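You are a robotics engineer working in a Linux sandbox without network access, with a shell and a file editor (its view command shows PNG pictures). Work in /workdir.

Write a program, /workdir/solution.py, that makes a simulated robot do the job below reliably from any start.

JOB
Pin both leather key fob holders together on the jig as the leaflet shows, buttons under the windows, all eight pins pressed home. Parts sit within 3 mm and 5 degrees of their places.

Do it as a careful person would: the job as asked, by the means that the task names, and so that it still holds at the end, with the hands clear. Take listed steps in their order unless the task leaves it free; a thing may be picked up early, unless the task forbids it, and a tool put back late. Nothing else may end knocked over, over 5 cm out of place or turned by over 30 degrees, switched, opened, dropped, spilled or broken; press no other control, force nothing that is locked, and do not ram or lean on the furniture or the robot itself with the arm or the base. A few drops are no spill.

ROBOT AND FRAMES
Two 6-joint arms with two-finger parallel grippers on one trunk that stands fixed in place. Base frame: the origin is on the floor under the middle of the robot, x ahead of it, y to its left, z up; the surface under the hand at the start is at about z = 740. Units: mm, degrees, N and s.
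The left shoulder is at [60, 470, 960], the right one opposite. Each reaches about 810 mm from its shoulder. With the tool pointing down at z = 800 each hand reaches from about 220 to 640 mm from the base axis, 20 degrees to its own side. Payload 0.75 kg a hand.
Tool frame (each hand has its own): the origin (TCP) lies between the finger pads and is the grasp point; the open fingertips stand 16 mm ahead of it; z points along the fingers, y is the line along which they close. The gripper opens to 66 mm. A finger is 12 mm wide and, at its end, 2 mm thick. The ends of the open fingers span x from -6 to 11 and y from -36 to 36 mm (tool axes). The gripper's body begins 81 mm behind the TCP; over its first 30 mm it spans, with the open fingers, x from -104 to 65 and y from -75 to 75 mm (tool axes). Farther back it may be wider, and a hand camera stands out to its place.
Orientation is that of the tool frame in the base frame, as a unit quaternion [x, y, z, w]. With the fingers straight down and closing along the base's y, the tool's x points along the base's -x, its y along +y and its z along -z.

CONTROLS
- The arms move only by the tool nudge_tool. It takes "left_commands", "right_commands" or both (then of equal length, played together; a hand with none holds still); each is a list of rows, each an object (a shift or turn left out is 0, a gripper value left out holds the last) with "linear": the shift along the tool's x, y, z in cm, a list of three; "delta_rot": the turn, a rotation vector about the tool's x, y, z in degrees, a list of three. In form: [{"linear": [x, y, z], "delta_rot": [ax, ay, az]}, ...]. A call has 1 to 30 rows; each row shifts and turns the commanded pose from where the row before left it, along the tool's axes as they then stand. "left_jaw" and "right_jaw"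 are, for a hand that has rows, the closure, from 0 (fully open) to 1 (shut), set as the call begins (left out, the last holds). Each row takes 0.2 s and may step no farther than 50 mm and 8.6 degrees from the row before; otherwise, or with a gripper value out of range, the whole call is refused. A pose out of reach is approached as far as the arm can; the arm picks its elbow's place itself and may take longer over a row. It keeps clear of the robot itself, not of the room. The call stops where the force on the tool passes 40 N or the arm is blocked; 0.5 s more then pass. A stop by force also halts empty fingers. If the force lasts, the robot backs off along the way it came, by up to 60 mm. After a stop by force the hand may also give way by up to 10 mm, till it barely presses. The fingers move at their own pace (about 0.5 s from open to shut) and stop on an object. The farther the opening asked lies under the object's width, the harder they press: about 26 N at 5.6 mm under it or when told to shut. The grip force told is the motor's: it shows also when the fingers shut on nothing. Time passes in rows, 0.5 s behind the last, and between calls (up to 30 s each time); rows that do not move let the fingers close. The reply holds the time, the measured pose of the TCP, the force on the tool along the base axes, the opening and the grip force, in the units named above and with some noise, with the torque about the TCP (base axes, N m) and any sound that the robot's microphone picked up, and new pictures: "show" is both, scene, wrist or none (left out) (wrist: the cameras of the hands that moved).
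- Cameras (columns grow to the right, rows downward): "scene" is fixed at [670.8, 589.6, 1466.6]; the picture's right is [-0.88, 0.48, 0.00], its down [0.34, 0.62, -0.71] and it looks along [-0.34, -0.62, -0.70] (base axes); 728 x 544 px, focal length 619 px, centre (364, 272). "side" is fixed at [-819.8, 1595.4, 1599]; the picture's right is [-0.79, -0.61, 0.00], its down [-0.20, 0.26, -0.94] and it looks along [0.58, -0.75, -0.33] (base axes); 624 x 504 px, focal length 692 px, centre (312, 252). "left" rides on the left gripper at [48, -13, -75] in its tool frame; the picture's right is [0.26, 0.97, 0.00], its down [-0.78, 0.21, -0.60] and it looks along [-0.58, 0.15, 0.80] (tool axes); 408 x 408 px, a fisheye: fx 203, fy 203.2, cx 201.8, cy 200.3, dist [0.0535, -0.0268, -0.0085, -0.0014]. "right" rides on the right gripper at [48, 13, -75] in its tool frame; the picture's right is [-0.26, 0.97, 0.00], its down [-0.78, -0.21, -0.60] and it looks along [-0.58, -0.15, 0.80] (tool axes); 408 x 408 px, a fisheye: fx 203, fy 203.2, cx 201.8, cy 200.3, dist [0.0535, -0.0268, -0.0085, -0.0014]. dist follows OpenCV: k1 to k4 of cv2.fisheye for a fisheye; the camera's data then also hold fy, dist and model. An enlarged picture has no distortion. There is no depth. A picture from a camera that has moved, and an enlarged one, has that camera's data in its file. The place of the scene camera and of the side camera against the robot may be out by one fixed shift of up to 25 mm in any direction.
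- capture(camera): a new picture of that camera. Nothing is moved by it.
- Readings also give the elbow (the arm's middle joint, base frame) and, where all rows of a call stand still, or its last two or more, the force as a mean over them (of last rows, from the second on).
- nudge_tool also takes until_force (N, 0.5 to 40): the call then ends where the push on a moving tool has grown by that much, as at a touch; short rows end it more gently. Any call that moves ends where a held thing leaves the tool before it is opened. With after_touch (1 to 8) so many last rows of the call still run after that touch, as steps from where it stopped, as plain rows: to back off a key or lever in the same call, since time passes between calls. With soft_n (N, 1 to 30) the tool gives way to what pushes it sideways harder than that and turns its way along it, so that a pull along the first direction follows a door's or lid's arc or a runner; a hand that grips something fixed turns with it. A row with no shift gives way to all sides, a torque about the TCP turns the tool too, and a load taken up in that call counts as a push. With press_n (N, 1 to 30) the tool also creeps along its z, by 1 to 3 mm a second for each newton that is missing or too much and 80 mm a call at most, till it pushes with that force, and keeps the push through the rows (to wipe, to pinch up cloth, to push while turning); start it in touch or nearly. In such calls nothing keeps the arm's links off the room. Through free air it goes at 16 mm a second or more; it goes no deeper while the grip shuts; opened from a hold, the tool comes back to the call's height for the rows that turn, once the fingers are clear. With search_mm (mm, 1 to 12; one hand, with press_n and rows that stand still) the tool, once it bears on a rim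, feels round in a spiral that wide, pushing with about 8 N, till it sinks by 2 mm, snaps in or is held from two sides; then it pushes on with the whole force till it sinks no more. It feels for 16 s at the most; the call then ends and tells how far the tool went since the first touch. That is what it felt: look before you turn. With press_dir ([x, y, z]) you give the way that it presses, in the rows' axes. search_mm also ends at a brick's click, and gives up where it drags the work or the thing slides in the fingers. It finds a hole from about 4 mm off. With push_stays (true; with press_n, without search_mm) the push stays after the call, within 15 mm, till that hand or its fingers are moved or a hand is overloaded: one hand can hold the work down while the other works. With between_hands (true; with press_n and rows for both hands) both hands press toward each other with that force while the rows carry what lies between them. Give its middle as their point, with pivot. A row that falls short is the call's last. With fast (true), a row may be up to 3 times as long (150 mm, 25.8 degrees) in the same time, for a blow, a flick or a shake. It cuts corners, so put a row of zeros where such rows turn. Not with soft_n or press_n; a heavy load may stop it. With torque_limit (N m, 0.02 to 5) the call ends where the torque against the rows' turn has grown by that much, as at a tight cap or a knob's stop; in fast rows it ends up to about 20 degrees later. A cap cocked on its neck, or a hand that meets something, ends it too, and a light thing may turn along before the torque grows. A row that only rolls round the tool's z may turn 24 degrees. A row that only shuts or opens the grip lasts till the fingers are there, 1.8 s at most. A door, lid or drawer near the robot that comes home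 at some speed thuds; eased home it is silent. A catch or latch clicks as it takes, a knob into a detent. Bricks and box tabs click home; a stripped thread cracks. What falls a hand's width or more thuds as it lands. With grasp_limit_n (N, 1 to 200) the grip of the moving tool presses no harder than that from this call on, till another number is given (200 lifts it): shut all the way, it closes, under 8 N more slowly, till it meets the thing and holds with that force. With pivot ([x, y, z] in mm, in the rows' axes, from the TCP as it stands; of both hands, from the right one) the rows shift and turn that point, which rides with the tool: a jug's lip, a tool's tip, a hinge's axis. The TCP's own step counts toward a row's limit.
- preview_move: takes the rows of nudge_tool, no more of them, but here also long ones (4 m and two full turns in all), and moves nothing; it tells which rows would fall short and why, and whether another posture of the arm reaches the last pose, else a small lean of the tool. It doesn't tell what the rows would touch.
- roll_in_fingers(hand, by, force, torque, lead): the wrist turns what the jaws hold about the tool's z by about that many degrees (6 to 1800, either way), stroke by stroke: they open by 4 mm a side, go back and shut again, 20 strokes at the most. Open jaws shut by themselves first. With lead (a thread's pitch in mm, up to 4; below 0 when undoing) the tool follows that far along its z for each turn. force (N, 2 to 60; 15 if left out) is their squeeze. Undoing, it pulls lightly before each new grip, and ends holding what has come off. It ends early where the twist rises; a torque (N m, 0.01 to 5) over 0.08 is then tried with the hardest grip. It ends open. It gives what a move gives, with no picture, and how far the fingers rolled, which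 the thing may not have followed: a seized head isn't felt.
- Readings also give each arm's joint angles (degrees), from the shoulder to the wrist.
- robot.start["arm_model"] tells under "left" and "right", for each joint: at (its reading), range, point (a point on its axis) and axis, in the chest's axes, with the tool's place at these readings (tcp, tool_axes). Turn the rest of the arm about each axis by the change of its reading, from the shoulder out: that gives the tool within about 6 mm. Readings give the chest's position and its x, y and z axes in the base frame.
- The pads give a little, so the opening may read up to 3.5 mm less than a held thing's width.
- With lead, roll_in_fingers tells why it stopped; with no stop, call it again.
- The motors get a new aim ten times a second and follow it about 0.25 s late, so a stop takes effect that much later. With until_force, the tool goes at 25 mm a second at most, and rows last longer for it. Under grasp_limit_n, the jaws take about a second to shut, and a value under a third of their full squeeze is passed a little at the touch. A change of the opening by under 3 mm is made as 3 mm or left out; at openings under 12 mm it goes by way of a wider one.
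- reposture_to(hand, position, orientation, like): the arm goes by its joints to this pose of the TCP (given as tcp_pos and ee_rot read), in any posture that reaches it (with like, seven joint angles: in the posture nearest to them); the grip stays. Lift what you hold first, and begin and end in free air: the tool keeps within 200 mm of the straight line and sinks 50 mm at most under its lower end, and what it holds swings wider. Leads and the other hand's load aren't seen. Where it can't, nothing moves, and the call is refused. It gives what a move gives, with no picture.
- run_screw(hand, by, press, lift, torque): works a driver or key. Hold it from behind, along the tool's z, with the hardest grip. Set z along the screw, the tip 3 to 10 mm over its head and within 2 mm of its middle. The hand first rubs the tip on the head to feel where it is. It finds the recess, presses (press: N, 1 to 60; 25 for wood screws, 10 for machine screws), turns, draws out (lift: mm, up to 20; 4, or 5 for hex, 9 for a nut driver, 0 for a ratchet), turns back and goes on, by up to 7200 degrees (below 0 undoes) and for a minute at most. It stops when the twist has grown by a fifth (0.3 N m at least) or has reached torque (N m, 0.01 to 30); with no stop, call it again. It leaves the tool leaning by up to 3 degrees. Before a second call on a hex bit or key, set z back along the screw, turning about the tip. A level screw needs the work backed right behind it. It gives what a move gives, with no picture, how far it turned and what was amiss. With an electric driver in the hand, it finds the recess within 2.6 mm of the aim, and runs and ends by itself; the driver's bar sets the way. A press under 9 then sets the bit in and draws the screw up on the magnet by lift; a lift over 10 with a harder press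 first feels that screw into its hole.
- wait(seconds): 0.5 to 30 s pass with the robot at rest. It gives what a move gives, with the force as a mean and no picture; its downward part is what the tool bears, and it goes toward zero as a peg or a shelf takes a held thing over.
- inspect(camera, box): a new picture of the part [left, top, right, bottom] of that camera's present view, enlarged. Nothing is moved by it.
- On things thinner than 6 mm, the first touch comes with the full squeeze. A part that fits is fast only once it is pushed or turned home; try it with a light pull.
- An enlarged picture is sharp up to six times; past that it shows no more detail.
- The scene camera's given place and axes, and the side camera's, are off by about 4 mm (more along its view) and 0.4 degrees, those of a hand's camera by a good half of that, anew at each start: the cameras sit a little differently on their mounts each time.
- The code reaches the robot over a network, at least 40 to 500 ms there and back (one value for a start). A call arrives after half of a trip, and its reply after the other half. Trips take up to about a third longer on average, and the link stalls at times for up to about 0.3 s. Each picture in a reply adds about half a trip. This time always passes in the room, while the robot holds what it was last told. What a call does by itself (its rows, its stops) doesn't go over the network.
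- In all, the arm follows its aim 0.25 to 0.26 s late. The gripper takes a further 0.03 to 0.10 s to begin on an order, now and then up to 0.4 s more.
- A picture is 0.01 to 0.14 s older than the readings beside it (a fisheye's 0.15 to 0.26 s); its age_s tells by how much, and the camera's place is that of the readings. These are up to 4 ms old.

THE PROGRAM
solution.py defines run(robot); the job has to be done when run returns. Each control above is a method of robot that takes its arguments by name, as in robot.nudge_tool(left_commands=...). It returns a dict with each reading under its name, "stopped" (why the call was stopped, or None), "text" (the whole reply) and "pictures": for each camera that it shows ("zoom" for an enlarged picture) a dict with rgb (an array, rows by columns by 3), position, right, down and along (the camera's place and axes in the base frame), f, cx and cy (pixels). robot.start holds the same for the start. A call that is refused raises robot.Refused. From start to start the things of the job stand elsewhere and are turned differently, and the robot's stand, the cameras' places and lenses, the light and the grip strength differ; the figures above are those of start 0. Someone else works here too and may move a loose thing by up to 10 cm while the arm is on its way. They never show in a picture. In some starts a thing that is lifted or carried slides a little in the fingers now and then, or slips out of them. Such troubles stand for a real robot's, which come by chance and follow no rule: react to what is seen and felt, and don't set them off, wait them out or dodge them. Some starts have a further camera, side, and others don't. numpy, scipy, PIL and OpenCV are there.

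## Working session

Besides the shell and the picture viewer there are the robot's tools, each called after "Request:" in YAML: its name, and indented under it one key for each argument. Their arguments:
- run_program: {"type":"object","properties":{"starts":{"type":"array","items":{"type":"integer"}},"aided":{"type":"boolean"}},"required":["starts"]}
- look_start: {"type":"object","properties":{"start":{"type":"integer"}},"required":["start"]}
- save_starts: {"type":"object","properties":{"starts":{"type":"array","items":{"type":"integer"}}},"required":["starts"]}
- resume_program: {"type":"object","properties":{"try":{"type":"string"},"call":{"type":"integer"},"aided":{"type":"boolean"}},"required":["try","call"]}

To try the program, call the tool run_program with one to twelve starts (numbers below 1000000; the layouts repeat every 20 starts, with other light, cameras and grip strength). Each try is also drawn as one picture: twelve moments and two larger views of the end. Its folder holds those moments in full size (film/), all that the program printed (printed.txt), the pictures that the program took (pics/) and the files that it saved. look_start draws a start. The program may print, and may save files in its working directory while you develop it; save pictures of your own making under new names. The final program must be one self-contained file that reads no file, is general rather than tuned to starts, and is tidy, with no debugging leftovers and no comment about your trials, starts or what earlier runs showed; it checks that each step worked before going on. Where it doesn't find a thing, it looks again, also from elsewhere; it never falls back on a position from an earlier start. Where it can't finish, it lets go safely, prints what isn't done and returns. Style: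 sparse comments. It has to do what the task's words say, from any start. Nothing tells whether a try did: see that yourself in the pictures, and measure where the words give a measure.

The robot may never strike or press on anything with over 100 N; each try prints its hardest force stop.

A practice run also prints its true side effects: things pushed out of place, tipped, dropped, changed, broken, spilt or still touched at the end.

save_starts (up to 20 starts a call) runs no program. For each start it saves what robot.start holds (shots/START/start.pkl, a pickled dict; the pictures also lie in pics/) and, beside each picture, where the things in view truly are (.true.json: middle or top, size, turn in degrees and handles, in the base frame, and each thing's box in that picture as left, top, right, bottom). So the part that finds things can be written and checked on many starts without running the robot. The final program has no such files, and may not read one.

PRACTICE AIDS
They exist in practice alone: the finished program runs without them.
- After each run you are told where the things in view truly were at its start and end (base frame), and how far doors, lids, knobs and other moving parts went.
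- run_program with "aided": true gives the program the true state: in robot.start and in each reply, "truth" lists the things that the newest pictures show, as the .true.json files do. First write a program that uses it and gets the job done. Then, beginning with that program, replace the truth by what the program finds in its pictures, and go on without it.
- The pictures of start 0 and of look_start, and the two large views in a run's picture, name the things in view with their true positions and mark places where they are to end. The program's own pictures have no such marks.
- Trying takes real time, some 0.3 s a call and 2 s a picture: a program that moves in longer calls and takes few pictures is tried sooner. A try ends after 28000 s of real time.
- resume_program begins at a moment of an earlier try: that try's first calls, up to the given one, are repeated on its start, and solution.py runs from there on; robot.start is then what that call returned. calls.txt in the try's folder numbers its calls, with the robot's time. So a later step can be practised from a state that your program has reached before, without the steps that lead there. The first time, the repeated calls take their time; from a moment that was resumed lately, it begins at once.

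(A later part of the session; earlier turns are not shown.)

```bash
cd /workdir; cat src/f_plan.py
```

```text
# ---------------------------------------------------------------- choosing grasps and ways

# For each way to pinch a part: the fingers' turn on it, the width, the opening, their lowest corner's height, a cost.
PINCHES = {"plain shell": [(0, 58, 66, -0.7, 0)], "welt": [(0, 58, 66, 0.6, 0)], "window shell": [(0, 41.5, 50, 3.9, 0)],
           "remote": [(0, 35, 49, -1.5, 0), (90, 58, 66, -1.5, 3)]}
STOP_COST, DEAD_END_COST = 12, 40


def grid(*ranges):
    return [a.ravel().astype(float) for a in np.meshgrid(*ranges, indexing="ij")]


class Grasps:
    """Poses of the tool in a thing's own axes, each with the width pinched, the opening and a cost."""

    def __init__(self, tools, width, opening, cost):
        self.tools = tools
        self.width, self.opening, self.cost = (a + np.zeros(tools.shape[:-2]) for a in (width, opening, cost))

    def __getitem__(self, i):
        return Grasps(self.tools[i], self.width[i], self.opening[i], self.cost[i])


def part_grasps(kind):
    reach = {"remote": 6, "window shell": 12}.get(kind, 24)
    alongs, sways = ((-1, 0, 1), (-30, -15, 0, 15, 30)) if kind == "remote" else ((-1, -0.5, 0, 0.5, 1), [0])
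    way, tilt, roll, along, sway, wide = grid(range(len(PINCHES[kind])), range(-55, 56, 5), (0, 180), alongs, sways, (1, 0))
    yaw, width, opening, low, cost = np.array(PINCHES[kind])[way.astype(int)].T
    across = hinge(2, yaw) @ hinge(0, sway)
    R = across @ hinge(1, 180 - tilt) @ hinge(2, roll)
    a = np.radians(tilt)
    tip = np.column_stack([along * reach - 4 * (kind == "welt") + 2 * np.sin(a), 0 * a, low + 5 * np.abs(np.sin(a))])
    view = np.abs(tilt + np.where(roll > 0, -25, 25))
    cost = cost + view / 25 + np.abs(along) * 1.5 + 2 * (1 - wide)
    return Grasps(pose(np.einsum("nij,nj->ni", across, tip) - R @ PAD, R), width,
                  np.where(wide, opening, width + 5), cost)


def pin_grasps(bends, rolls, level=0.0, width=2 * PIN_RADIUS, depths=(3.2, 2), cost=0):
    """The fingers take the pin at a level along it, and point along the needle or off it by bend."""
    bend, roll, depth, wide = grid(bends, rolls, depths, (1, 0))
    R = hinge(1, 180 - bend) @ hinge(2, roll)
    cost = cost + np.abs(bend - 58) / 15 + 2 * (depths[0] - depth) + 2 * (1 - wide)
    tip = level * UP - np.einsum("nij,nj->ni", R, PAD - np.outer(depth, UP))
    return Grasps(pose(tip, R), width, width + np.where(wide, 10.8, 4.8), cost)


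@functools.lru_cache(None)
def grasps_for(kind, last_leg):
    if kind != "pin":
        return part_grasps(kind)
    if last_leg:
        return pin_grasps((35, 45, 52, 60), [180])
    sets = [pin_grasps((35, 45, 52, 60, 68, 76, 90, 105, 120, 135, 150, 165), (0, 180)),
            pin_grasps((45, 60, 75, 90, 105), (0, 180), PIN_COLLAR + 0.5, 7.7, (2.5, 1.5), 4)]
    return Grasps(*(np.concatenate([vars(s)[name] for s in sets]) for name in ("tools", "width", "opening", "cost")))


def touches(rolls):
    """The shut fingertips from all sides, with their lowest point on the origin."""
    heading, tilt, roll = grid(range(0, 360, 15), range(0, 51, 10), rolls)
    R = tool_axes(heading, tilt, roll)
    lowest = PAD - np.sign(R[:, 2].round(3)) * [5, 1.5, 0]
    return Grasps(pose(-np.einsum("nij,nj->ni", R, lowest), R), 0, 0, np.abs(tilt - 12) / 15 + np.abs(roll - 180) / 90)


def variants(body, place):
    """All the poses that come to the same for this thing."""
    if body.kind != "pin":
        return place[None]
    return spun_like(place, pose(R=LYING)) @ pose(R=hinge(2, np.arange(0.0, 360, 10)))


def strain(arm, T):
    """A cost for tool poses that rises near the arm's limits, and near poses at which something went wrong."""
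    cost, down = np.full(T.shape[:-2], np.inf), T[..., 2, 2] < -0.15
    room = np.minimum(*(arm.chain.room(arm.calibration.joints_for(shifted(T[down], h * UP))) for h in (0, 40)))
    cost[down] = np.where(room > 5, (np.maximum(24 - room, 0) / 8) ** 2, np.inf)
    for snag in arm.snags:
        near = np.linalg.norm(T[..., :3, 3] - snag[:3, 3], axis=-1) < 30
        cost += 2.5 * near * (np.sum(T[..., :3, :3] * snag[:3, :3], axis=(-1, -2)) > 2.7)
    return cost + 12 * np.abs(T[..., 2, 1])


def cheapest(arm, terrain, T, opening, cost=0.0, slack=0.2):
    """For each row of tool poses, the cost and the number of the best that is in reach and clear."""
    cost, opening, rows = cost + strain(arm, T), np.broadcast_to(opening, T.shape[:2]), np.arange(len(T))
    checked = np.isinf(cost)
    while True:
        best = cost.argmin(1)
        i = np.flatnonzero(~checked[rows, best])
        if not len(i):
            return cost[rows, best], best
        j = best[i]
        clear, wider = (terrain.clearance(arm, T[i, j], opening[i, j], k) for k in (0, 2))
        cost[i, j] += np.where(clear > -slack, (wider < clear - 2) + 3 * np.maximum(-clear, 0), np.inf)
        checked[i, j] = True


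def free_places(bench, terrain, body):
    """Poses in which the thing can lie on the board, well clear of all else."""
    x, y, yaw = grid((-135, -105, -75, -45, 0, 45, 80), range(-320, 321, 40), range(0, 360, 30))
    R = LYING if body.kind == "pin" else np.eye(3)
    rind = rind_of(body.shape)
    places = bench.board.pose @ pose(np.column_stack([x, y, 0 * x + BOARD_Z - (rind @ R[2]).min()]), hinge(2, yaw) @ R)
    points = rind[::len(rind) // 60] @ np.swapaxes(places[:, :3, :3], 1, 2) + places[:, None, :3, 3]
    return places[(terrain.under(points, 6).max(1) < BOARD_Z + 1) & (terrain.under(points).min(1) > BOARD_Z - 1)]


class Leg:
    """One carry of a thing: from source to place, which is its goal or else a stop on the way."""

    def __init__(self, cost, arm, body, grasp, source, place, last):
        self.cost, self.arm, self.body, self.grasp = cost, arm, body, grasp
        self.source, self.place, self.last = source, place, last


class Planner:
    """Finds the next leg that brings one of some like things to a goal."""

    def __init__(self, bench, bodies, goal):
        self.bench, self.bodies, like = bench, bodies, bodies[0]
        self.goals, self.last_grasps = variants(like, goal), grasps_for(like.kind, True)
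        self.here = bench.terrain()
        self.there = bench.terrain(like if len(bodies) == 1 else None, [Body(like.kind, like.shape, goal)])
        self.around = {body: bench.terrain(body) if body.kind == "pin" else self.here for body in bodies}

    def reach(self, arm, terrain, places, grasps, extra=0.0, slack=0.2):
        return cheapest(arm, terrain, places @ grasps.tools[:, None], grasps.opening[:, None], extra, slack)

    def finishes(self):
        return {arm: self.reach(arm, self.there, self.goals, self.last_grasps) for arm in self.bench.arms}

    def stops(self):
        """Free places on the board, each with the cost of going on from there."""
        later = self.bench.terrain(None, self.bench.stacks())
        places = free_places(self.bench, later, self.bodies[0])
        onward = np.full(len(places), DEAD_END_COST, float)
        for arm, (finish, _) in self.finishes.items():
            cost = finish + self.last_grasps.cost
            good = np.argsort(cost)[:8]
            grasps = self.last_grasps[good]
            onward = np.minimum(onward, cheapest(arm, later, places[:, None] @ grasps.tools, grasps.opening, cost[good])[0])
        return places, onward + STOP_COST + np.linalg.norm(places[:, :2, 3] - self.bench.jig.at[:2], axis=1) / 200

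    def leg(self, arm, body, grasps, last, slack):
        sources, start = variants(body, body.pose), 0.0
        if arm.held is not body:
            start, source = self.reach(arm, self.around[body], sources, grasps, 0.0, slack)
        cost = grasps.cost + start
        good = np.argsort(cost)[:min(np.isfinite(cost).sum(), 10000 if last else 60)]
        if not len(good):
            return None
        places, extra = (self.goals, 0.0) if last else self.stops
        end, place = self.reach(arm, self.there if last else self.here, places, grasps[good], extra, slack)
        k = np.argmin(cost[good] + end)
        source = None if arm.held is body else sources[source[good[k]]]
        return Leg(cost[good[k]] + end[k], arm, body, grasps[good[k]], source, places[place[k]], last)

    def best(self, choices, slacks, may_finish):
        for slack in slacks:
            legs = []
            for last in (True, False)[not may_finish:]:
                if last or not any(leg.cost < STOP_COST + 3 for leg in legs):
                    legs += filter(None, (self.leg(arm, body, grasps, last, slack) for arm, body, grasps in choices(last)))
            if any(np.isfinite(leg.cost) for leg in legs):
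                return min(legs, key=lambda leg: leg.cost)
        return None

    def fetch(self, may_finish):
        return self.best(lambda last: [(arm, body, grasps_for(body.kind, last))
                                       for arm in self.bench.arms for body in self.bodies], (0.2, 0.8), may_finish)

    def go_on(self, arm, opening, may_finish):
        """The leg for what the hand holds, as it holds it."""
        grasps = Grasps(inv(arm.hold)[None], arm.gap, opening, 0)
        return self.best(lambda last: [(arm, arm.held, grasps)], (1.5, 4, 10), may_finish)


def boxed_in(bench, pin):
    """Whether a pin lies so near the jig that the stacks would be in the way of picking it up."""
    x, y, _ = apply(inv(bench.jig.pose), pin.at)
    if abs(x + 10) > 125 or abs(y) > 160:
        return False
    later, grasps = bench.terrain(pin, bench.stacks()), grasps_for("pin", True)
    tools = variants(pin, pin.pose) @ grasps.tools[:, None]
    cost = min(cheapest(arm, later, tools, grasps.opening[:, None])[0].min() for arm in bench.arms)
    return cost > 10 or later.under(apply(pin.pose, rind_of(pin.shape)), 3).max() > NEST_Z - 1


def way_out(bench, arm):
    """The shortest level shift that brings the held thing out from under the welts and their rings."""
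    body, T = arm.held, arm.pose
    roofs = [b for b in bench.loose if b.kind == "welt" and b is not body]
    roof, floor = Terrain(roofs), Terrain([b for b in bench.bodies() if b not in roofs])
    rind = apply(T @ arm.hold, rind_of(body.shape))
    ways = hinge(2, np.arange(0.0, 360, 30))[:, :, 0]
    for shift in [np.zeros(3)] + [length * way for length in (8, 16, 24, 32, 44) for way in ways]:
        if (roof.under(rind + shift, 3) < rind[:, 2] + 4).all():
            if not shift.any() or floor.clearance(arm, shifted(T, shift + 4 * UP)[None], arm.gap, 0, apply(inv(T), rind))[0] > 0:
                return shift
    return np.zeros(3)


def best_touch(bench, terrain, points, rolls, along=None):
    """The cost, the arm and the pose about the origin for shut fingertips that can touch all these points.

    Where along is given, the long side of their ends should lie that way.
    """
    tips, found = touches(rolls), []
    for arm in bench.arms:
        cost = tips.cost + sum(cheapest(arm, terrain, shifted(tips.tools, p)[:, None], 0)[0] for p in points)
        if along is not None:
            cost += 12 * (1 - (tips.tools[:, :3, 0] @ along) ** 2)
        found.append((cost.min(), arm, tips.tools[cost.argmin()]))
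    return min(found, key=lambda f: f[0])


def can_roll(body):
    return body.kind == "pin" and abs(body.pose[2, 2]) < 0.7


def plan_drag(bench, body, in_vain):
    """How a fingertip on a hemmed-in thing can roll or draw it into the open: cost, arm, tool, start and shift."""
    terrain, rind = bench.terrain(body), apply(body.pose, rind_of(body.shape))
    knob = apply(body.pose, [-10 * (body.kind == "remote"), 0, 0])
    if can_roll(body):
        top, ways, length = knob + PIN_RADIUS * UP, np.outer([1, -1], unit(np.cross(body.pose[:3, 2], UP))), 8
    else:
        top = rind[np.argmax(rind[:, 2] - 0.15 * np.linalg.norm(rind[:, :2] - knob[:2], axis=1))]
        ways, length = hinge(2, np.arange(0.0, 360, 30))[:, :, 0], 28
    options, floor = [], rind[:, 2].min()
    for way in ways:
        blocked = max((terrain.under(rind + k * length * way) - rind[:, 2]).max() for k in (0.3, 0.5, 0.8))
        near = [np.minimum(terrain.under(knob + k * way, level) - floor, 25) for k in (14, 25) for level in (4, 5, 6, 7)]
        tried = sum(math.dist(at, body.at) < 5 and way @ unit(shift) > 0.8 for at, shift in in_vain)
        options.append((4 * np.clip(blocked - 1, 0, 8) + np.abs(near).mean() + 8 * tried + way[0] / 2, way))
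    found = []
    for worth, way in sorted(options, key=lambda o: o[0])[:3]:
        ends = (-4, 12) if can_roll(body) else (0, length)
        cost, arm, tool = best_touch(bench, terrain, [top + k * way for k in ends], (0, 90, 180, 270),
                                     way if can_roll(body) else None)
        found.append((cost + worth, arm, tool, top, length * way))
    return min(found, key=lambda f: f[0])


def travel(bench, arm, q, **options):
    """Goes to these joint angles, lifting the arm at its shoulder wherever the way is not clear."""
    load = apply(arm.hold, rind_of(arm.held.shape)) if arm.held else ()
    steps = np.array([arm.q] + arm.line(arm.q, q, 20))
    ends = arm.calibration.true_pose(steps)
    reach = np.linalg.norm(ends[:, :2, 3] - arm.chain.shoulder[:2], axis=1)
    clear = bench.terrain().clearance(arm, ends, 66 if not arm.held else arm.gap, 3, load)
    lift = np.degrees(np.maximum(20 - clear, 0) / reach)
    lift = np.maximum.reduce([lift, np.r_[lift[1:], 0], np.r_[0, lift[:-1]]])
    steps[:, 1] -= lift
    path = list(steps[int(lift[0] == 0):]) + [q] * bool(lift[-1])
    if arm.follow(path, **options):
        raise Trouble(f"the {arm.side} arm was stopped on its way")
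```

```bash
cd /workdir; cat src/g_job.py
```

```text
# ---------------------------------------------------------------- the job

# For each part: how high over its place it is lined up, and how far aside it may be let go and may lie.
FITS = {"plain shell": (7, 1.4, 1.6), "remote": (8, 1.1, 3.5), "welt": (11, 0.8, 1.3), "window shell": (9, 1.1, 2.0)}
HOVER = 14
TIP = np.array([0, 0, PIN_TIP])
CORNERS = [(x, y, 0) for x, y in HOLES]
SNAP = 4.5  # the last of a pin's way, which takes a firm push
FEED = PIN_COLLAR - PIN_TIP - SNAP
LOOKOUTS = [(-100, 190), (-100, 0), (110, 0), (110, 190), (110, 360), (-100, 380), (0, 100), (-190, 300), (0, 480)]


class Job:
    def __init__(self, robot):
        self.robot, self.bench = robot, Bench(robot)
        self.active, self.leg, self.setbacks = None, None, 0
        self.laid, self.pinned, self.pressed = set(), {}, set()
        self.tries = {(side, x, y): 0 for x, y in HOLES for side in (1, -1)}
        self.lost_at, self.doubted, self.in_vain = None, None, []

    # ---- looking about

    def park(self, arm):
        q = arm.chain.inverse(pose([340, arm.sign * 470, 1010], tool_axes(0, 10, -90 * arm.sign)))
        travel(self.bench, arm, q)

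    def use(self, arm):
        """One arm works at a time; the other waits at its side."""
        if self.active not in (None, arm):
            self.park(self.active)
        self.active = arm

    def hover(self, arm, x, y, height=1000):
        """Puts the camera over a place on the board, looking down, as nearly as the arm reaches."""
        self.use(arm)
        eye = apply(self.bench.board.pose, [x, y, height])
        out = eye[:2] - arm.chain.shoulder[:2]
        for short in range(0, 400, 20):
            R = tool_axes(math.degrees(math.atan2(out[1], out[0])) + 35 * arm.sign, 35, 180)
            q = arm.calibration.joints_for(pose(eye - np.r_[short * unit(out), 0] - R @ arm.camera[:3, 3], R))
            if arm.chain.room(q) > 8:
                break
        travel(self.bench, arm, q, opening=66)

    def survey(self):
        bench = self.bench
        for arm in bench.arms:
            arm.follow([arm.chain.inverse(pose([340, arm.sign * 470, 1040], tool_axes(0, 10, -90 * arm.sign)))], opening=66)
        pictures = [self.robot.start["pictures"][camera] for camera in ("scene", "left", "right")]
        bench.find_kit([View(p) for p in pictures + [self.robot.capture(camera="scene")["pictures"]["scene"]]])
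        for arm in bench.arms:
            self.get_bearings(arm)
            for x, y in ((0, 290), (0, 80), (-170, 80), (-170, 290)):
                self.hover(arm, x, arm.sign * y)
                bench.seek_missing(arm, bench.look(arm, insist=False)[0])
        bench.platform.pose = pose(np.mean([arm.calibration.x[18:21] for arm in bench.arms], axis=0))
        self.search()

    def get_bearings(self, arm):
        """Learns where the hand truly is, and how its camera sits."""
        for x, y in ((0, 290), (-40, 200), (20, 120)):
            try:
                self.hover(arm, x, arm.sign * y)
                self.bench.look(arm)
                return self.bench.measure_fingers(arm)
            except Trouble as trouble:
                print(f"Trying again: {trouble}.")
        raise Trouble(f"the {arm.side} hand can't get its bearings")

    def search(self):
        """Looks for what is missing, round where it was last seen and then all over the bench."""
        bench = self.bench
        places = [(x, k * y, k) for k in (self.active.sign, -self.active.sign) for x, y in LOOKOUTS]
        if self.lost_at is not None:
            x, y, _ = apply(inv(bench.board.pose), self.lost_at)
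            places = [(x + dx, y + dy, self.active.sign) for dx, dy in ((-20, 0), (-70, -70), (-70, 70), (60, 0))] + places
        for x, y, sign in places:
            if not bench.missing and len(bench.pins) == 8:
                break
            arm = bench.arms[sign < 0]
            self.hover(arm, x, y, 960)
            bench.seek_missing(arm, bench.look(arm, insist=False)[0])
        self.lost_at = None

    def forget(self, body):
        self.bench.loose.remove(body)
        self.laid.discard(body)
        self.lost_at = body.at

    def lose(self, body, why):
        self.forget(body)
        raise Trouble(f"the {body} {why}")

    # ---- steering

    def approach(self, arm, T, height, **options):
        arm.aim = T
        travel(self.bench, arm, arm.calibration.joints_for(shifted(T, height * UP)), **options)

    def line_up(self, arm, T, points, gate, tolerance):
        """Brings points of the tool to gate mm over their places at T, always coming from above."""
        centre = np.mean(points, axis=0)
        for n in range(4):
            aside, above = arm.miss(T, points)
            if aside < tolerance + 0.12 * n and abs(above - gate) < 1.6:
                return
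            turned = np.linalg.norm(gap_between(arm.pose, T)[3:] * [0.4, 0.4, 1])
            if above < gate + 1 + aside or turned > tolerance + 0.4:
                way = [shifted(arm.pose, 6 * UP)] if above < gate + 2 else []
                way += [shifted(T, (gate + height) * UP) for height in (21, 12)]
                if arm.follow([arm.calibration.joints_for(M) for M in way]):
                    raise Trouble(f"the {arm.side} hand met something")
            arm.sink(centre, apply(T, centre) + gate * UP)

    def steer(self, arm, see, gate, tolerance):
        """Lines the hand up till new pictures agree. see() gives its goal, and the points of it that matter."""
        for n in range(5):
            T, points = see()
            aside, above = arm.miss(T, points)
            if aside < tolerance + 0.3 + 0.15 * n and abs(above - gate) < 2.5:
                return T, points
            self.line_up(arm, T, points, gate, tolerance)
        raise Trouble(f"the {arm.side} hand could not be lined up")

    def rise(self, arm, height=25, aside=np.zeros(3)):
        start = arm.pose
        way = [4 * UP, 4 * UP + aside] if aside.any() else []
        way += [aside + h * UP for h in np.linspace(0, height, 4)[1:]]
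        arm.follow([arm.calibration.joints_for(shifted(start, shift)) for shift in way])

    def push(self, arm, point, goal, limit):
        """Pushes the point down to goal. Returns how high over it the point got.

        While it is held up, it leans toward the goal and pushes harder, to the force that limit(height) allows.
        """
        force, lean, above = 0.0, np.zeros(3), (apply(arm.pose, point) - goal)[2]
        for _ in range(30):
            if above < 0.6 or force > limit(above):
                break
            arm.trim(point, goal + lean + max(above - 2.5, -0.8) * UP, 0.9, 0.7, force)
            miss = apply(arm.pose, point) - goal
            before, above = above, miss[2]
            if before - above < 0.9 and above >= 0.6:
                force += max(limit(above) / 6.5, 0.9)
                lean = np.clip(lean - miss * [0.7, 0.7, 0], -3, 3)
            else:
                lean *= 0.3
        for force in np.arange(force - 14, 2, -14).tolist() + [0] * (force > 2):
            arm.trim(point, goal + above * UP, 0.9, 0, force)
        return above

    # ---- picking up and putting down

    def pick(self, leg):
        bench, arm, body, tool, opening = self.bench, leg.arm, leg.body, leg.grasp.tools, leg.grasp.opening
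        self.use(arm)
        body.pose, terrain = leg.source, bench.terrain(body)
        gate = np.clip(1 - bench.terrain().clearance(arm, (body.pose @ tool)[None], opening, 4)[0], 5, 22)
        self.approach(arm, body.pose @ tool, gate + HOVER, opening=opening)

        def see():
            if not bench.spy(arm, body):
                self.lose(body, "is no longer where it was")
            if np.isinf(cheapest(arm, terrain, (body.pose @ tool)[None, None], opening, slack=3)[0][0]):
                arm.aim = None
                raise Trouble(f"the {body} needs another grasp")
            return body.pose @ tool, [PAD + [0, k * opening / 3, 0] for k in (1, -1)]

        tolerance = min(0.25 * (opening - leg.grasp.width), 1.5)
        T, _ = self.steer(arm, see, gate, tolerance)
        arm.sink(PAD, apply(T, PAD) + 0.3 * UP, 0)
        arm.home_in(PAD, apply(T, PAD), min(tolerance, 1.2), 0.7, 0)
        arm.set_jaws(0)
        if abs(arm.gap + 1.5 - leg.grasp.width) > 3:
            arm.set_jaws(opening)
            raise Trouble(f"the fingers missed the {body}")
        arm.held, arm.hold, self.leg, self.setbacks = body, inv(arm.pose) @ body.pose, leg, 0
        arm.hold[1, 3] = inv(tool)[1, 3]
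        self.rise(arm, aside=way_out(bench, arm))

    def watch(self, leg, height, points, marks, aim=None):
        """Carries the held thing to a height over its place; returns a function that sees where the hand must go."""
        bench, arm, body = self.bench, leg.arm, leg.body
        self.approach(arm, leg.place @ inv(arm.hold), height + HOVER)
        terrain, sightings = bench.terrain(), []

        def see():
            views = bench.look(arm, lambda: np.vstack([corners_of(arm.riders()[-1], 4), marks]), insist=leg.last)
            sightings.append(bench.measure_hold(arm, views))
            if arm.gap < 3:
                raise Trouble(f"the {body} has slipped out of the fingers")
            if leg.last and not any(sightings[-2:]):
                raise Trouble(f"the {body} can't be made out in the fingers")
            if aim:
                aim(views)
            elif leg.last:
                bench.sharpen(arm, views, [b for b in bench.bodies() if b.kind != "pin"])
            T = leg.place @ inv(arm.hold)
            if np.isinf(cheapest(arm, terrain, T[None, None], self.leg.grasp.opening, slack=12 - 9 * leg.last)[0][0]):
                raise Trouble(f"the {body} has slid in the fingers")
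            return T, apply(arm.hold, points)
        return see

    def release(self, arm):
        arm.riders()
        arm.set_jaws(self.leg.grasp.opening)
        arm.held = None
        self.rise(arm)

    def set_down(self, leg):
        """Puts the held thing on a free place."""
        arm, body = leg.arm, leg.body
        T, (centre,) = self.watch(leg, 0, [(0, 0, 0)], corners_of(Body(body.kind, body.shape, leg.place), 4))()
        self.line_up(arm, T, [centre], 5, 3)
        arm.sink(centre, apply(T, centre) + 0.6 * UP, 0)
        self.release(arm)
        body.pose = shifted(body.pose, (leg.place[2, 3] - body.at[2]) * UP)

    def drag(self, bodies):
        """Rolls or draws one of these things into the open with the shut fingertips on its top."""
        bench = self.bench
        plans = [(plan_drag(bench, body, self.in_vain), body) for body in bodies]
        (cost, arm, tool, top, shift), body = min(plans, key=lambda p: p[0][0])
        if np.isinf(cost):
            self.lose(body, "is out of reach")
        self.use(arm)
        self.approach(arm, shifted(tool, top), 20, opening=40)
        start = body.at
        if not bench.spy(arm, body):
            self.lose(body, "is no longer where it was")
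        top, start, point, lead = top + body.at - start, body.at, inv(tool)[:3, 3], np.zeros(3)
        if can_roll(body) and tool[2, 2] < -0.92:
            point, lead = PAD, np.array([4 * tool[:3, 0] @ unit(shift), 0, 0])
        arm.set_jaws(0)
        self.line_up(arm, shifted(tool, top - apply(tool, point + lead)), [point + lead], 3, 1.2)
        for k in (0, 0, 0.33, 0.67, 1):
            arm.trim(point + (1 - 2 * k) * lead, top + k * shift, 1, 0, 2.5)
        self.rise(arm)
        arm.set_jaws(40)
        if not bench.spy(arm, body, 1.4 * shift):
            self.lose(body, "has got away")
        if math.dist(body.at, start) < 2.5:
            self.in_vain.append((start, shift))
            raise Trouble(f"the {body} did not budge")

    def bring(self, bodies, may_finish=True):
        """Takes one of these like things a step toward its goal; what is already in hand comes first."""
        bench, arm = self.bench, self.active
        if arm.held:
            may_finish = may_finish and arm.held in bodies and self.leg.last and self.setbacks < 5
            leg = Planner(bench, [arm.held], self.goal_of(arm.held)).go_on(arm, self.leg.grasp.opening, may_finish)
            if leg is None:
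                raise Trouble(f"there is no place for the {arm.held}")
        else:
            leg = Planner(bench, bodies, self.goal_of(bodies[0])).fetch(may_finish)
            if leg is None:
                return self.drag(bodies)
            self.pick(leg)
        if not leg.last:
            self.set_down(leg)
        elif leg.body.kind == "pin":
            self.insert(leg, self.next_hole())
        else:
            self.lay(leg)

    # ---- stacking the parts

    def goal_of(self, body):
        if body.kind == "pin":
            return shifted(self.home_of(self.next_hole()), SNAP * UP)
        return self.bench.place_of(body.kind, body.side)

    def lay(self, leg):
        arm, body = leg.arm, leg.body
        gate, tolerance, _ = FITS[body.kind]
        see = self.watch(leg, gate, CORNERS, corners_of(Body(body.kind, body.shape, leg.place), 4))
        T, points = self.steer(arm, see, gate, 1.0)
        centre = np.mean(points, axis=0)
        for n in range(4):
            self.push(arm, centre, apply(T, centre) + 0.7 * UP, lambda left: 2)
            aside, above = arm.miss(T, points)
            if n == 3 or (aside < tolerance + 0.15 * n and above < 2.2):
                break
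            self.line_up(arm, T, points, gate, 1.0)
            if above >= 2.2:
                T, points = self.steer(arm, see, gate, 0.8)
                centre = np.mean(points, axis=0)
        self.release(arm)
        body.pose = shifted(body.pose, (leg.place[2, 3] - body.at[2]) * UP)
        if not self.seated(arm, body):
            raise Trouble(f"the {body} does not sit right")
        self.laid.add(body)

    def seated(self, arm, body):
        """Measures whether a part sits on the jig as it should."""
        bench, before = self.bench, body.pose
        views = bench.look(arm, corners_of(body, 6), body)
        bench.sharpen(arm, views, bench.fixed)
        for shift, angle in ((1.5, 2), (5, 8)):
            if sure(fit_body(views, body, bench.bodies(arm), spread_of(shift, angle), 4), 0.6, 100):
                break
            body.pose = before
        else:
            self.lose(body, "is not where it was put")
        off = apply(body.pose, CORNERS) - apply(self.goal_of(body), CORNERS)
        level = off[:, 2].mean() < 1.2 and lean_of(body.pose) < 3.5 if body.kind == "remote" else off[:, 2].max() < 2
        return level and np.hypot(off[:, 0], off[:, 1]).max() < FITS[body.kind][2]

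    def check_stack(self, side):
        """Goes through a stack from the top, and takes off what does not sit right."""
        bench, arm = self.bench, self.bench.arms[side < 0]
        nest = bench.place_of("plain shell", side)[:3, 3]
        stack = [b for b in bench.parts.values() if b.side == side and b in bench.loose and math.dist(b.at, nest) < 45]
        for body in sorted(stack, key=lambda b: -LAYERS[b.kind])[:1]:
            if body not in self.laid or self.active.held:
                return self.bring([body], False)
            self.hover(arm, -40, side * NEST_Y, 930)
            if not self.seated(arm, body):
                return self.laid.remove(body)
        self.doubted = None

    # ---- pinning

    def next_hole(self):
        return min(self.tries, key=lambda hole: (hole in self.pinned, self.tries[hole] // 6))

    def home_of(self, hole):
        side, x, y = hole
        return self.bench.place_of("window shell", side) @ pose([x, y, FLANGE - PIN_COLLAR])

    def insert(self, leg, hole):
        """Feeds the held pin into its hole with a light push, and lets go once it is through the leather."""
        bench, arm, pin, home, side = self.bench, leg.arm, leg.body, self.home_of(hole), hole[0]
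        shell, n = bench.parts["window shell", side], self.tries[hole]
        unpinned = all(other[0] != side for other in self.pinned)
        self.tries[hole] += 1

        def mouth_of(kind):
            return np.r_[apply(bench.parts[kind, side].pose, [*hole[1:], 0])[:2], home[2, 3] + PIN_COLLAR]

        def aim(views):
            bench.sharpen(arm, views, bench.fixed)
            seen = bench.track(arm, views, shell)
            if unpinned and (not seen or math.dist(mouth_of("window shell")[:2], home[:2, 3]) > 5):
                self.doubted = side if self.setbacks else None
                raise Trouble(f"the {shell} is not where it was laid")
            leg.place = pose([*mouth_of("window shell")[:2], leg.place[2, 3]], leg.place[:3, :3])

        see = self.watch(leg, FEED + 3.5, [TIP], mouth_of("window shell") + box((-16, 16), (-16, 16), [0]), aim)
        _, (tip,) = self.steer(arm, see, FEED + 3.5, 0.7)
        plain, welt, window = map(mouth_of, ("plain shell", "welt", "window shell"))
        if self.push(arm, tip, window - 1.6 * UP, lambda left: 2) > 1.2:
            raise Trouble("the pin missed its hole")
        middle = 0.3 * plain + 0.7 * welt + np.clip(0.4 * (window - welt), -0.4, 0.4)
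        middle += 0.7 * (n > 1) * rot_z(137 * n)[:, 0]
        if math.dist(middle, window) > 1:
            arm.trim(tip, middle - 1.8 * UP, 0.9, 0.7, 0)
        above = self.push(arm, tip, middle - FEED * UP, lambda left: 5.5 if left > 10.5 else 10.5 if left > 4.5 else 7.5)
        if above > 4.5:
            self.doubted = side if unpinned and n % 4 == 3 else None
            raise Trouble(f"the pin was held up {FEED - above:.0f} mm into its hole")
        self.release(arm)
        pin.pose = spun_like(shifted(home, (SNAP + max(above, 0)) * UP), pin.pose)
        views = bench.look(arm, corners_of(pin, 10), pin)
        result = fit_body(views, pin, bench.bodies(arm), spread_of([0.5, 0.5, 3], [2, 2, 0.01]), 4, middle)
        if not sure(result, 0.42, 25) or math.dist(apply(pin.pose, TIP)[:2], home[:2, 3]) > 2.8:
            self.lose(pin, "does not stand in its hole")
        self.pinned[hole] = pin

    def press(self, hole):
        """Presses a pin home with the shut fingertips."""
        bench, pin, home = self.bench, self.pinned[hole], self.home_of(hole)
        end = apply(home, PIN_TOP * UP)
        top = end + (pin.at - home[:3, 3])[2] * UP
        _, arm, tool = best_touch(bench, bench.terrain(pin), [end], [180])
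        self.use(arm)
        point = inv(tool)[:3, 3]
        self.approach(arm, shifted(tool, top), HOVER, opening=0)
        bench.look(arm)
        self.line_up(arm, shifted(tool, top), [point], 2, 1.1)
        arm.sounds.clear()
        above = self.push(arm, point, end - 3 * UP, lambda left: 17 if "snap" in arm.sounds and left < 5 else 36) - 3
        self.rise(arm)
        if above > 1.8:
            pin.pose = shifted(home, above * UP)
            raise Trouble(f"a pin stands {above:.0f} mm proud")
        pin.pose = home
        if above < -2.2 and "snap" not in arm.sounds:
            self.lose(self.pinned.pop(hole), "is not in its hole")
        self.pressed.add(hole)

    # ---- the leaflet's steps

    def attempt(self, step, *what):
        """Takes a step; after one that went wrong, gets clear and notes whether the hand has lost its load."""
        try:
            if self.lost_at is not None and not self.active.held:
                return self.search()
            step(*what)
        except Trouble as trouble:
            print(f"Trying again: {trouble}.")
            arm, self.setbacks = self.active, self.setbacks + 1
            arm.snags += [] if arm.aim is None else [arm.aim]
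            arm.note(self.robot.wait(seconds=0.5))
            if arm.held and arm.gap < 3:
                self.forget(arm.riders()[-1])
                arm.held = None
            self.rise(arm, 20)
        self.active.aim = None

    def advance(self):
        bench = self.bench
        due = [bench.parts[kind, side] for kind in LAYERS for side in (1, -1) if bench.parts[kind, side] not in self.laid]
        if self.doubted:
            return self.check_stack(self.doubted)
        if not due and len(self.pinned) == 8:
            return self.press(min(self.pinned.keys() - self.pressed))
        at_hand = [body for body in due[:1] or bench.pins if body in bench.loose and body not in self.pinned.values()]
        if at_hand or self.active.held:
            self.bring(at_hand)
        else:
            self.search()

    @property
    def progress(self):
        return len(self.laid) + len(self.pinned) + len(self.pressed)

    def work(self):
        self.survey()
        for _ in range(8):
            pins = [pin for pin in self.bench.pins if boxed_in(self.bench, pin)]
            if not pins and self.lost_at is None:
                break
            self.attempt(self.bring, pins, False)
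        best = idle = 0
        while len(self.pressed) < 8 and idle < 20:
            self.attempt(self.advance)
            best, idle = max(best, self.progress), 0 if self.progress > best else idle + 1

    def finish(self):
        """Puts down whatever is still held, presses the pins that stand, and takes the hands away."""
        arm = self.active
        if arm is None:
            return
        for _ in range(3):
            if arm.held:
                self.attempt(self.bring, [], False)
        if arm.held:
            self.release(arm)
        self.lost_at = None
        for hole in sorted(self.pinned.keys() - self.pressed):
            self.attempt(self.press, hole)
        self.park(self.active)

    def report(self):
        undone = [f"the {body} is not on the jig" for body in self.bench.parts.values() if body not in self.laid]
        undone += [f"{8 - len(self.pressed)} of the eight pins are not pressed home"] * (len(self.pressed) < 8)
        print("Not done: " + "; ".join(undone) + "." if undone else "Both holders are pinned, all eight pins home.")


def run(robot):
    job = Job(robot)
    for stage in (job.work, job.finish):
        try:
            stage()
        except (Trouble, robot.Refused) as trouble:
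            print(f"Giving up: {trouble}.")
    job.report()
```

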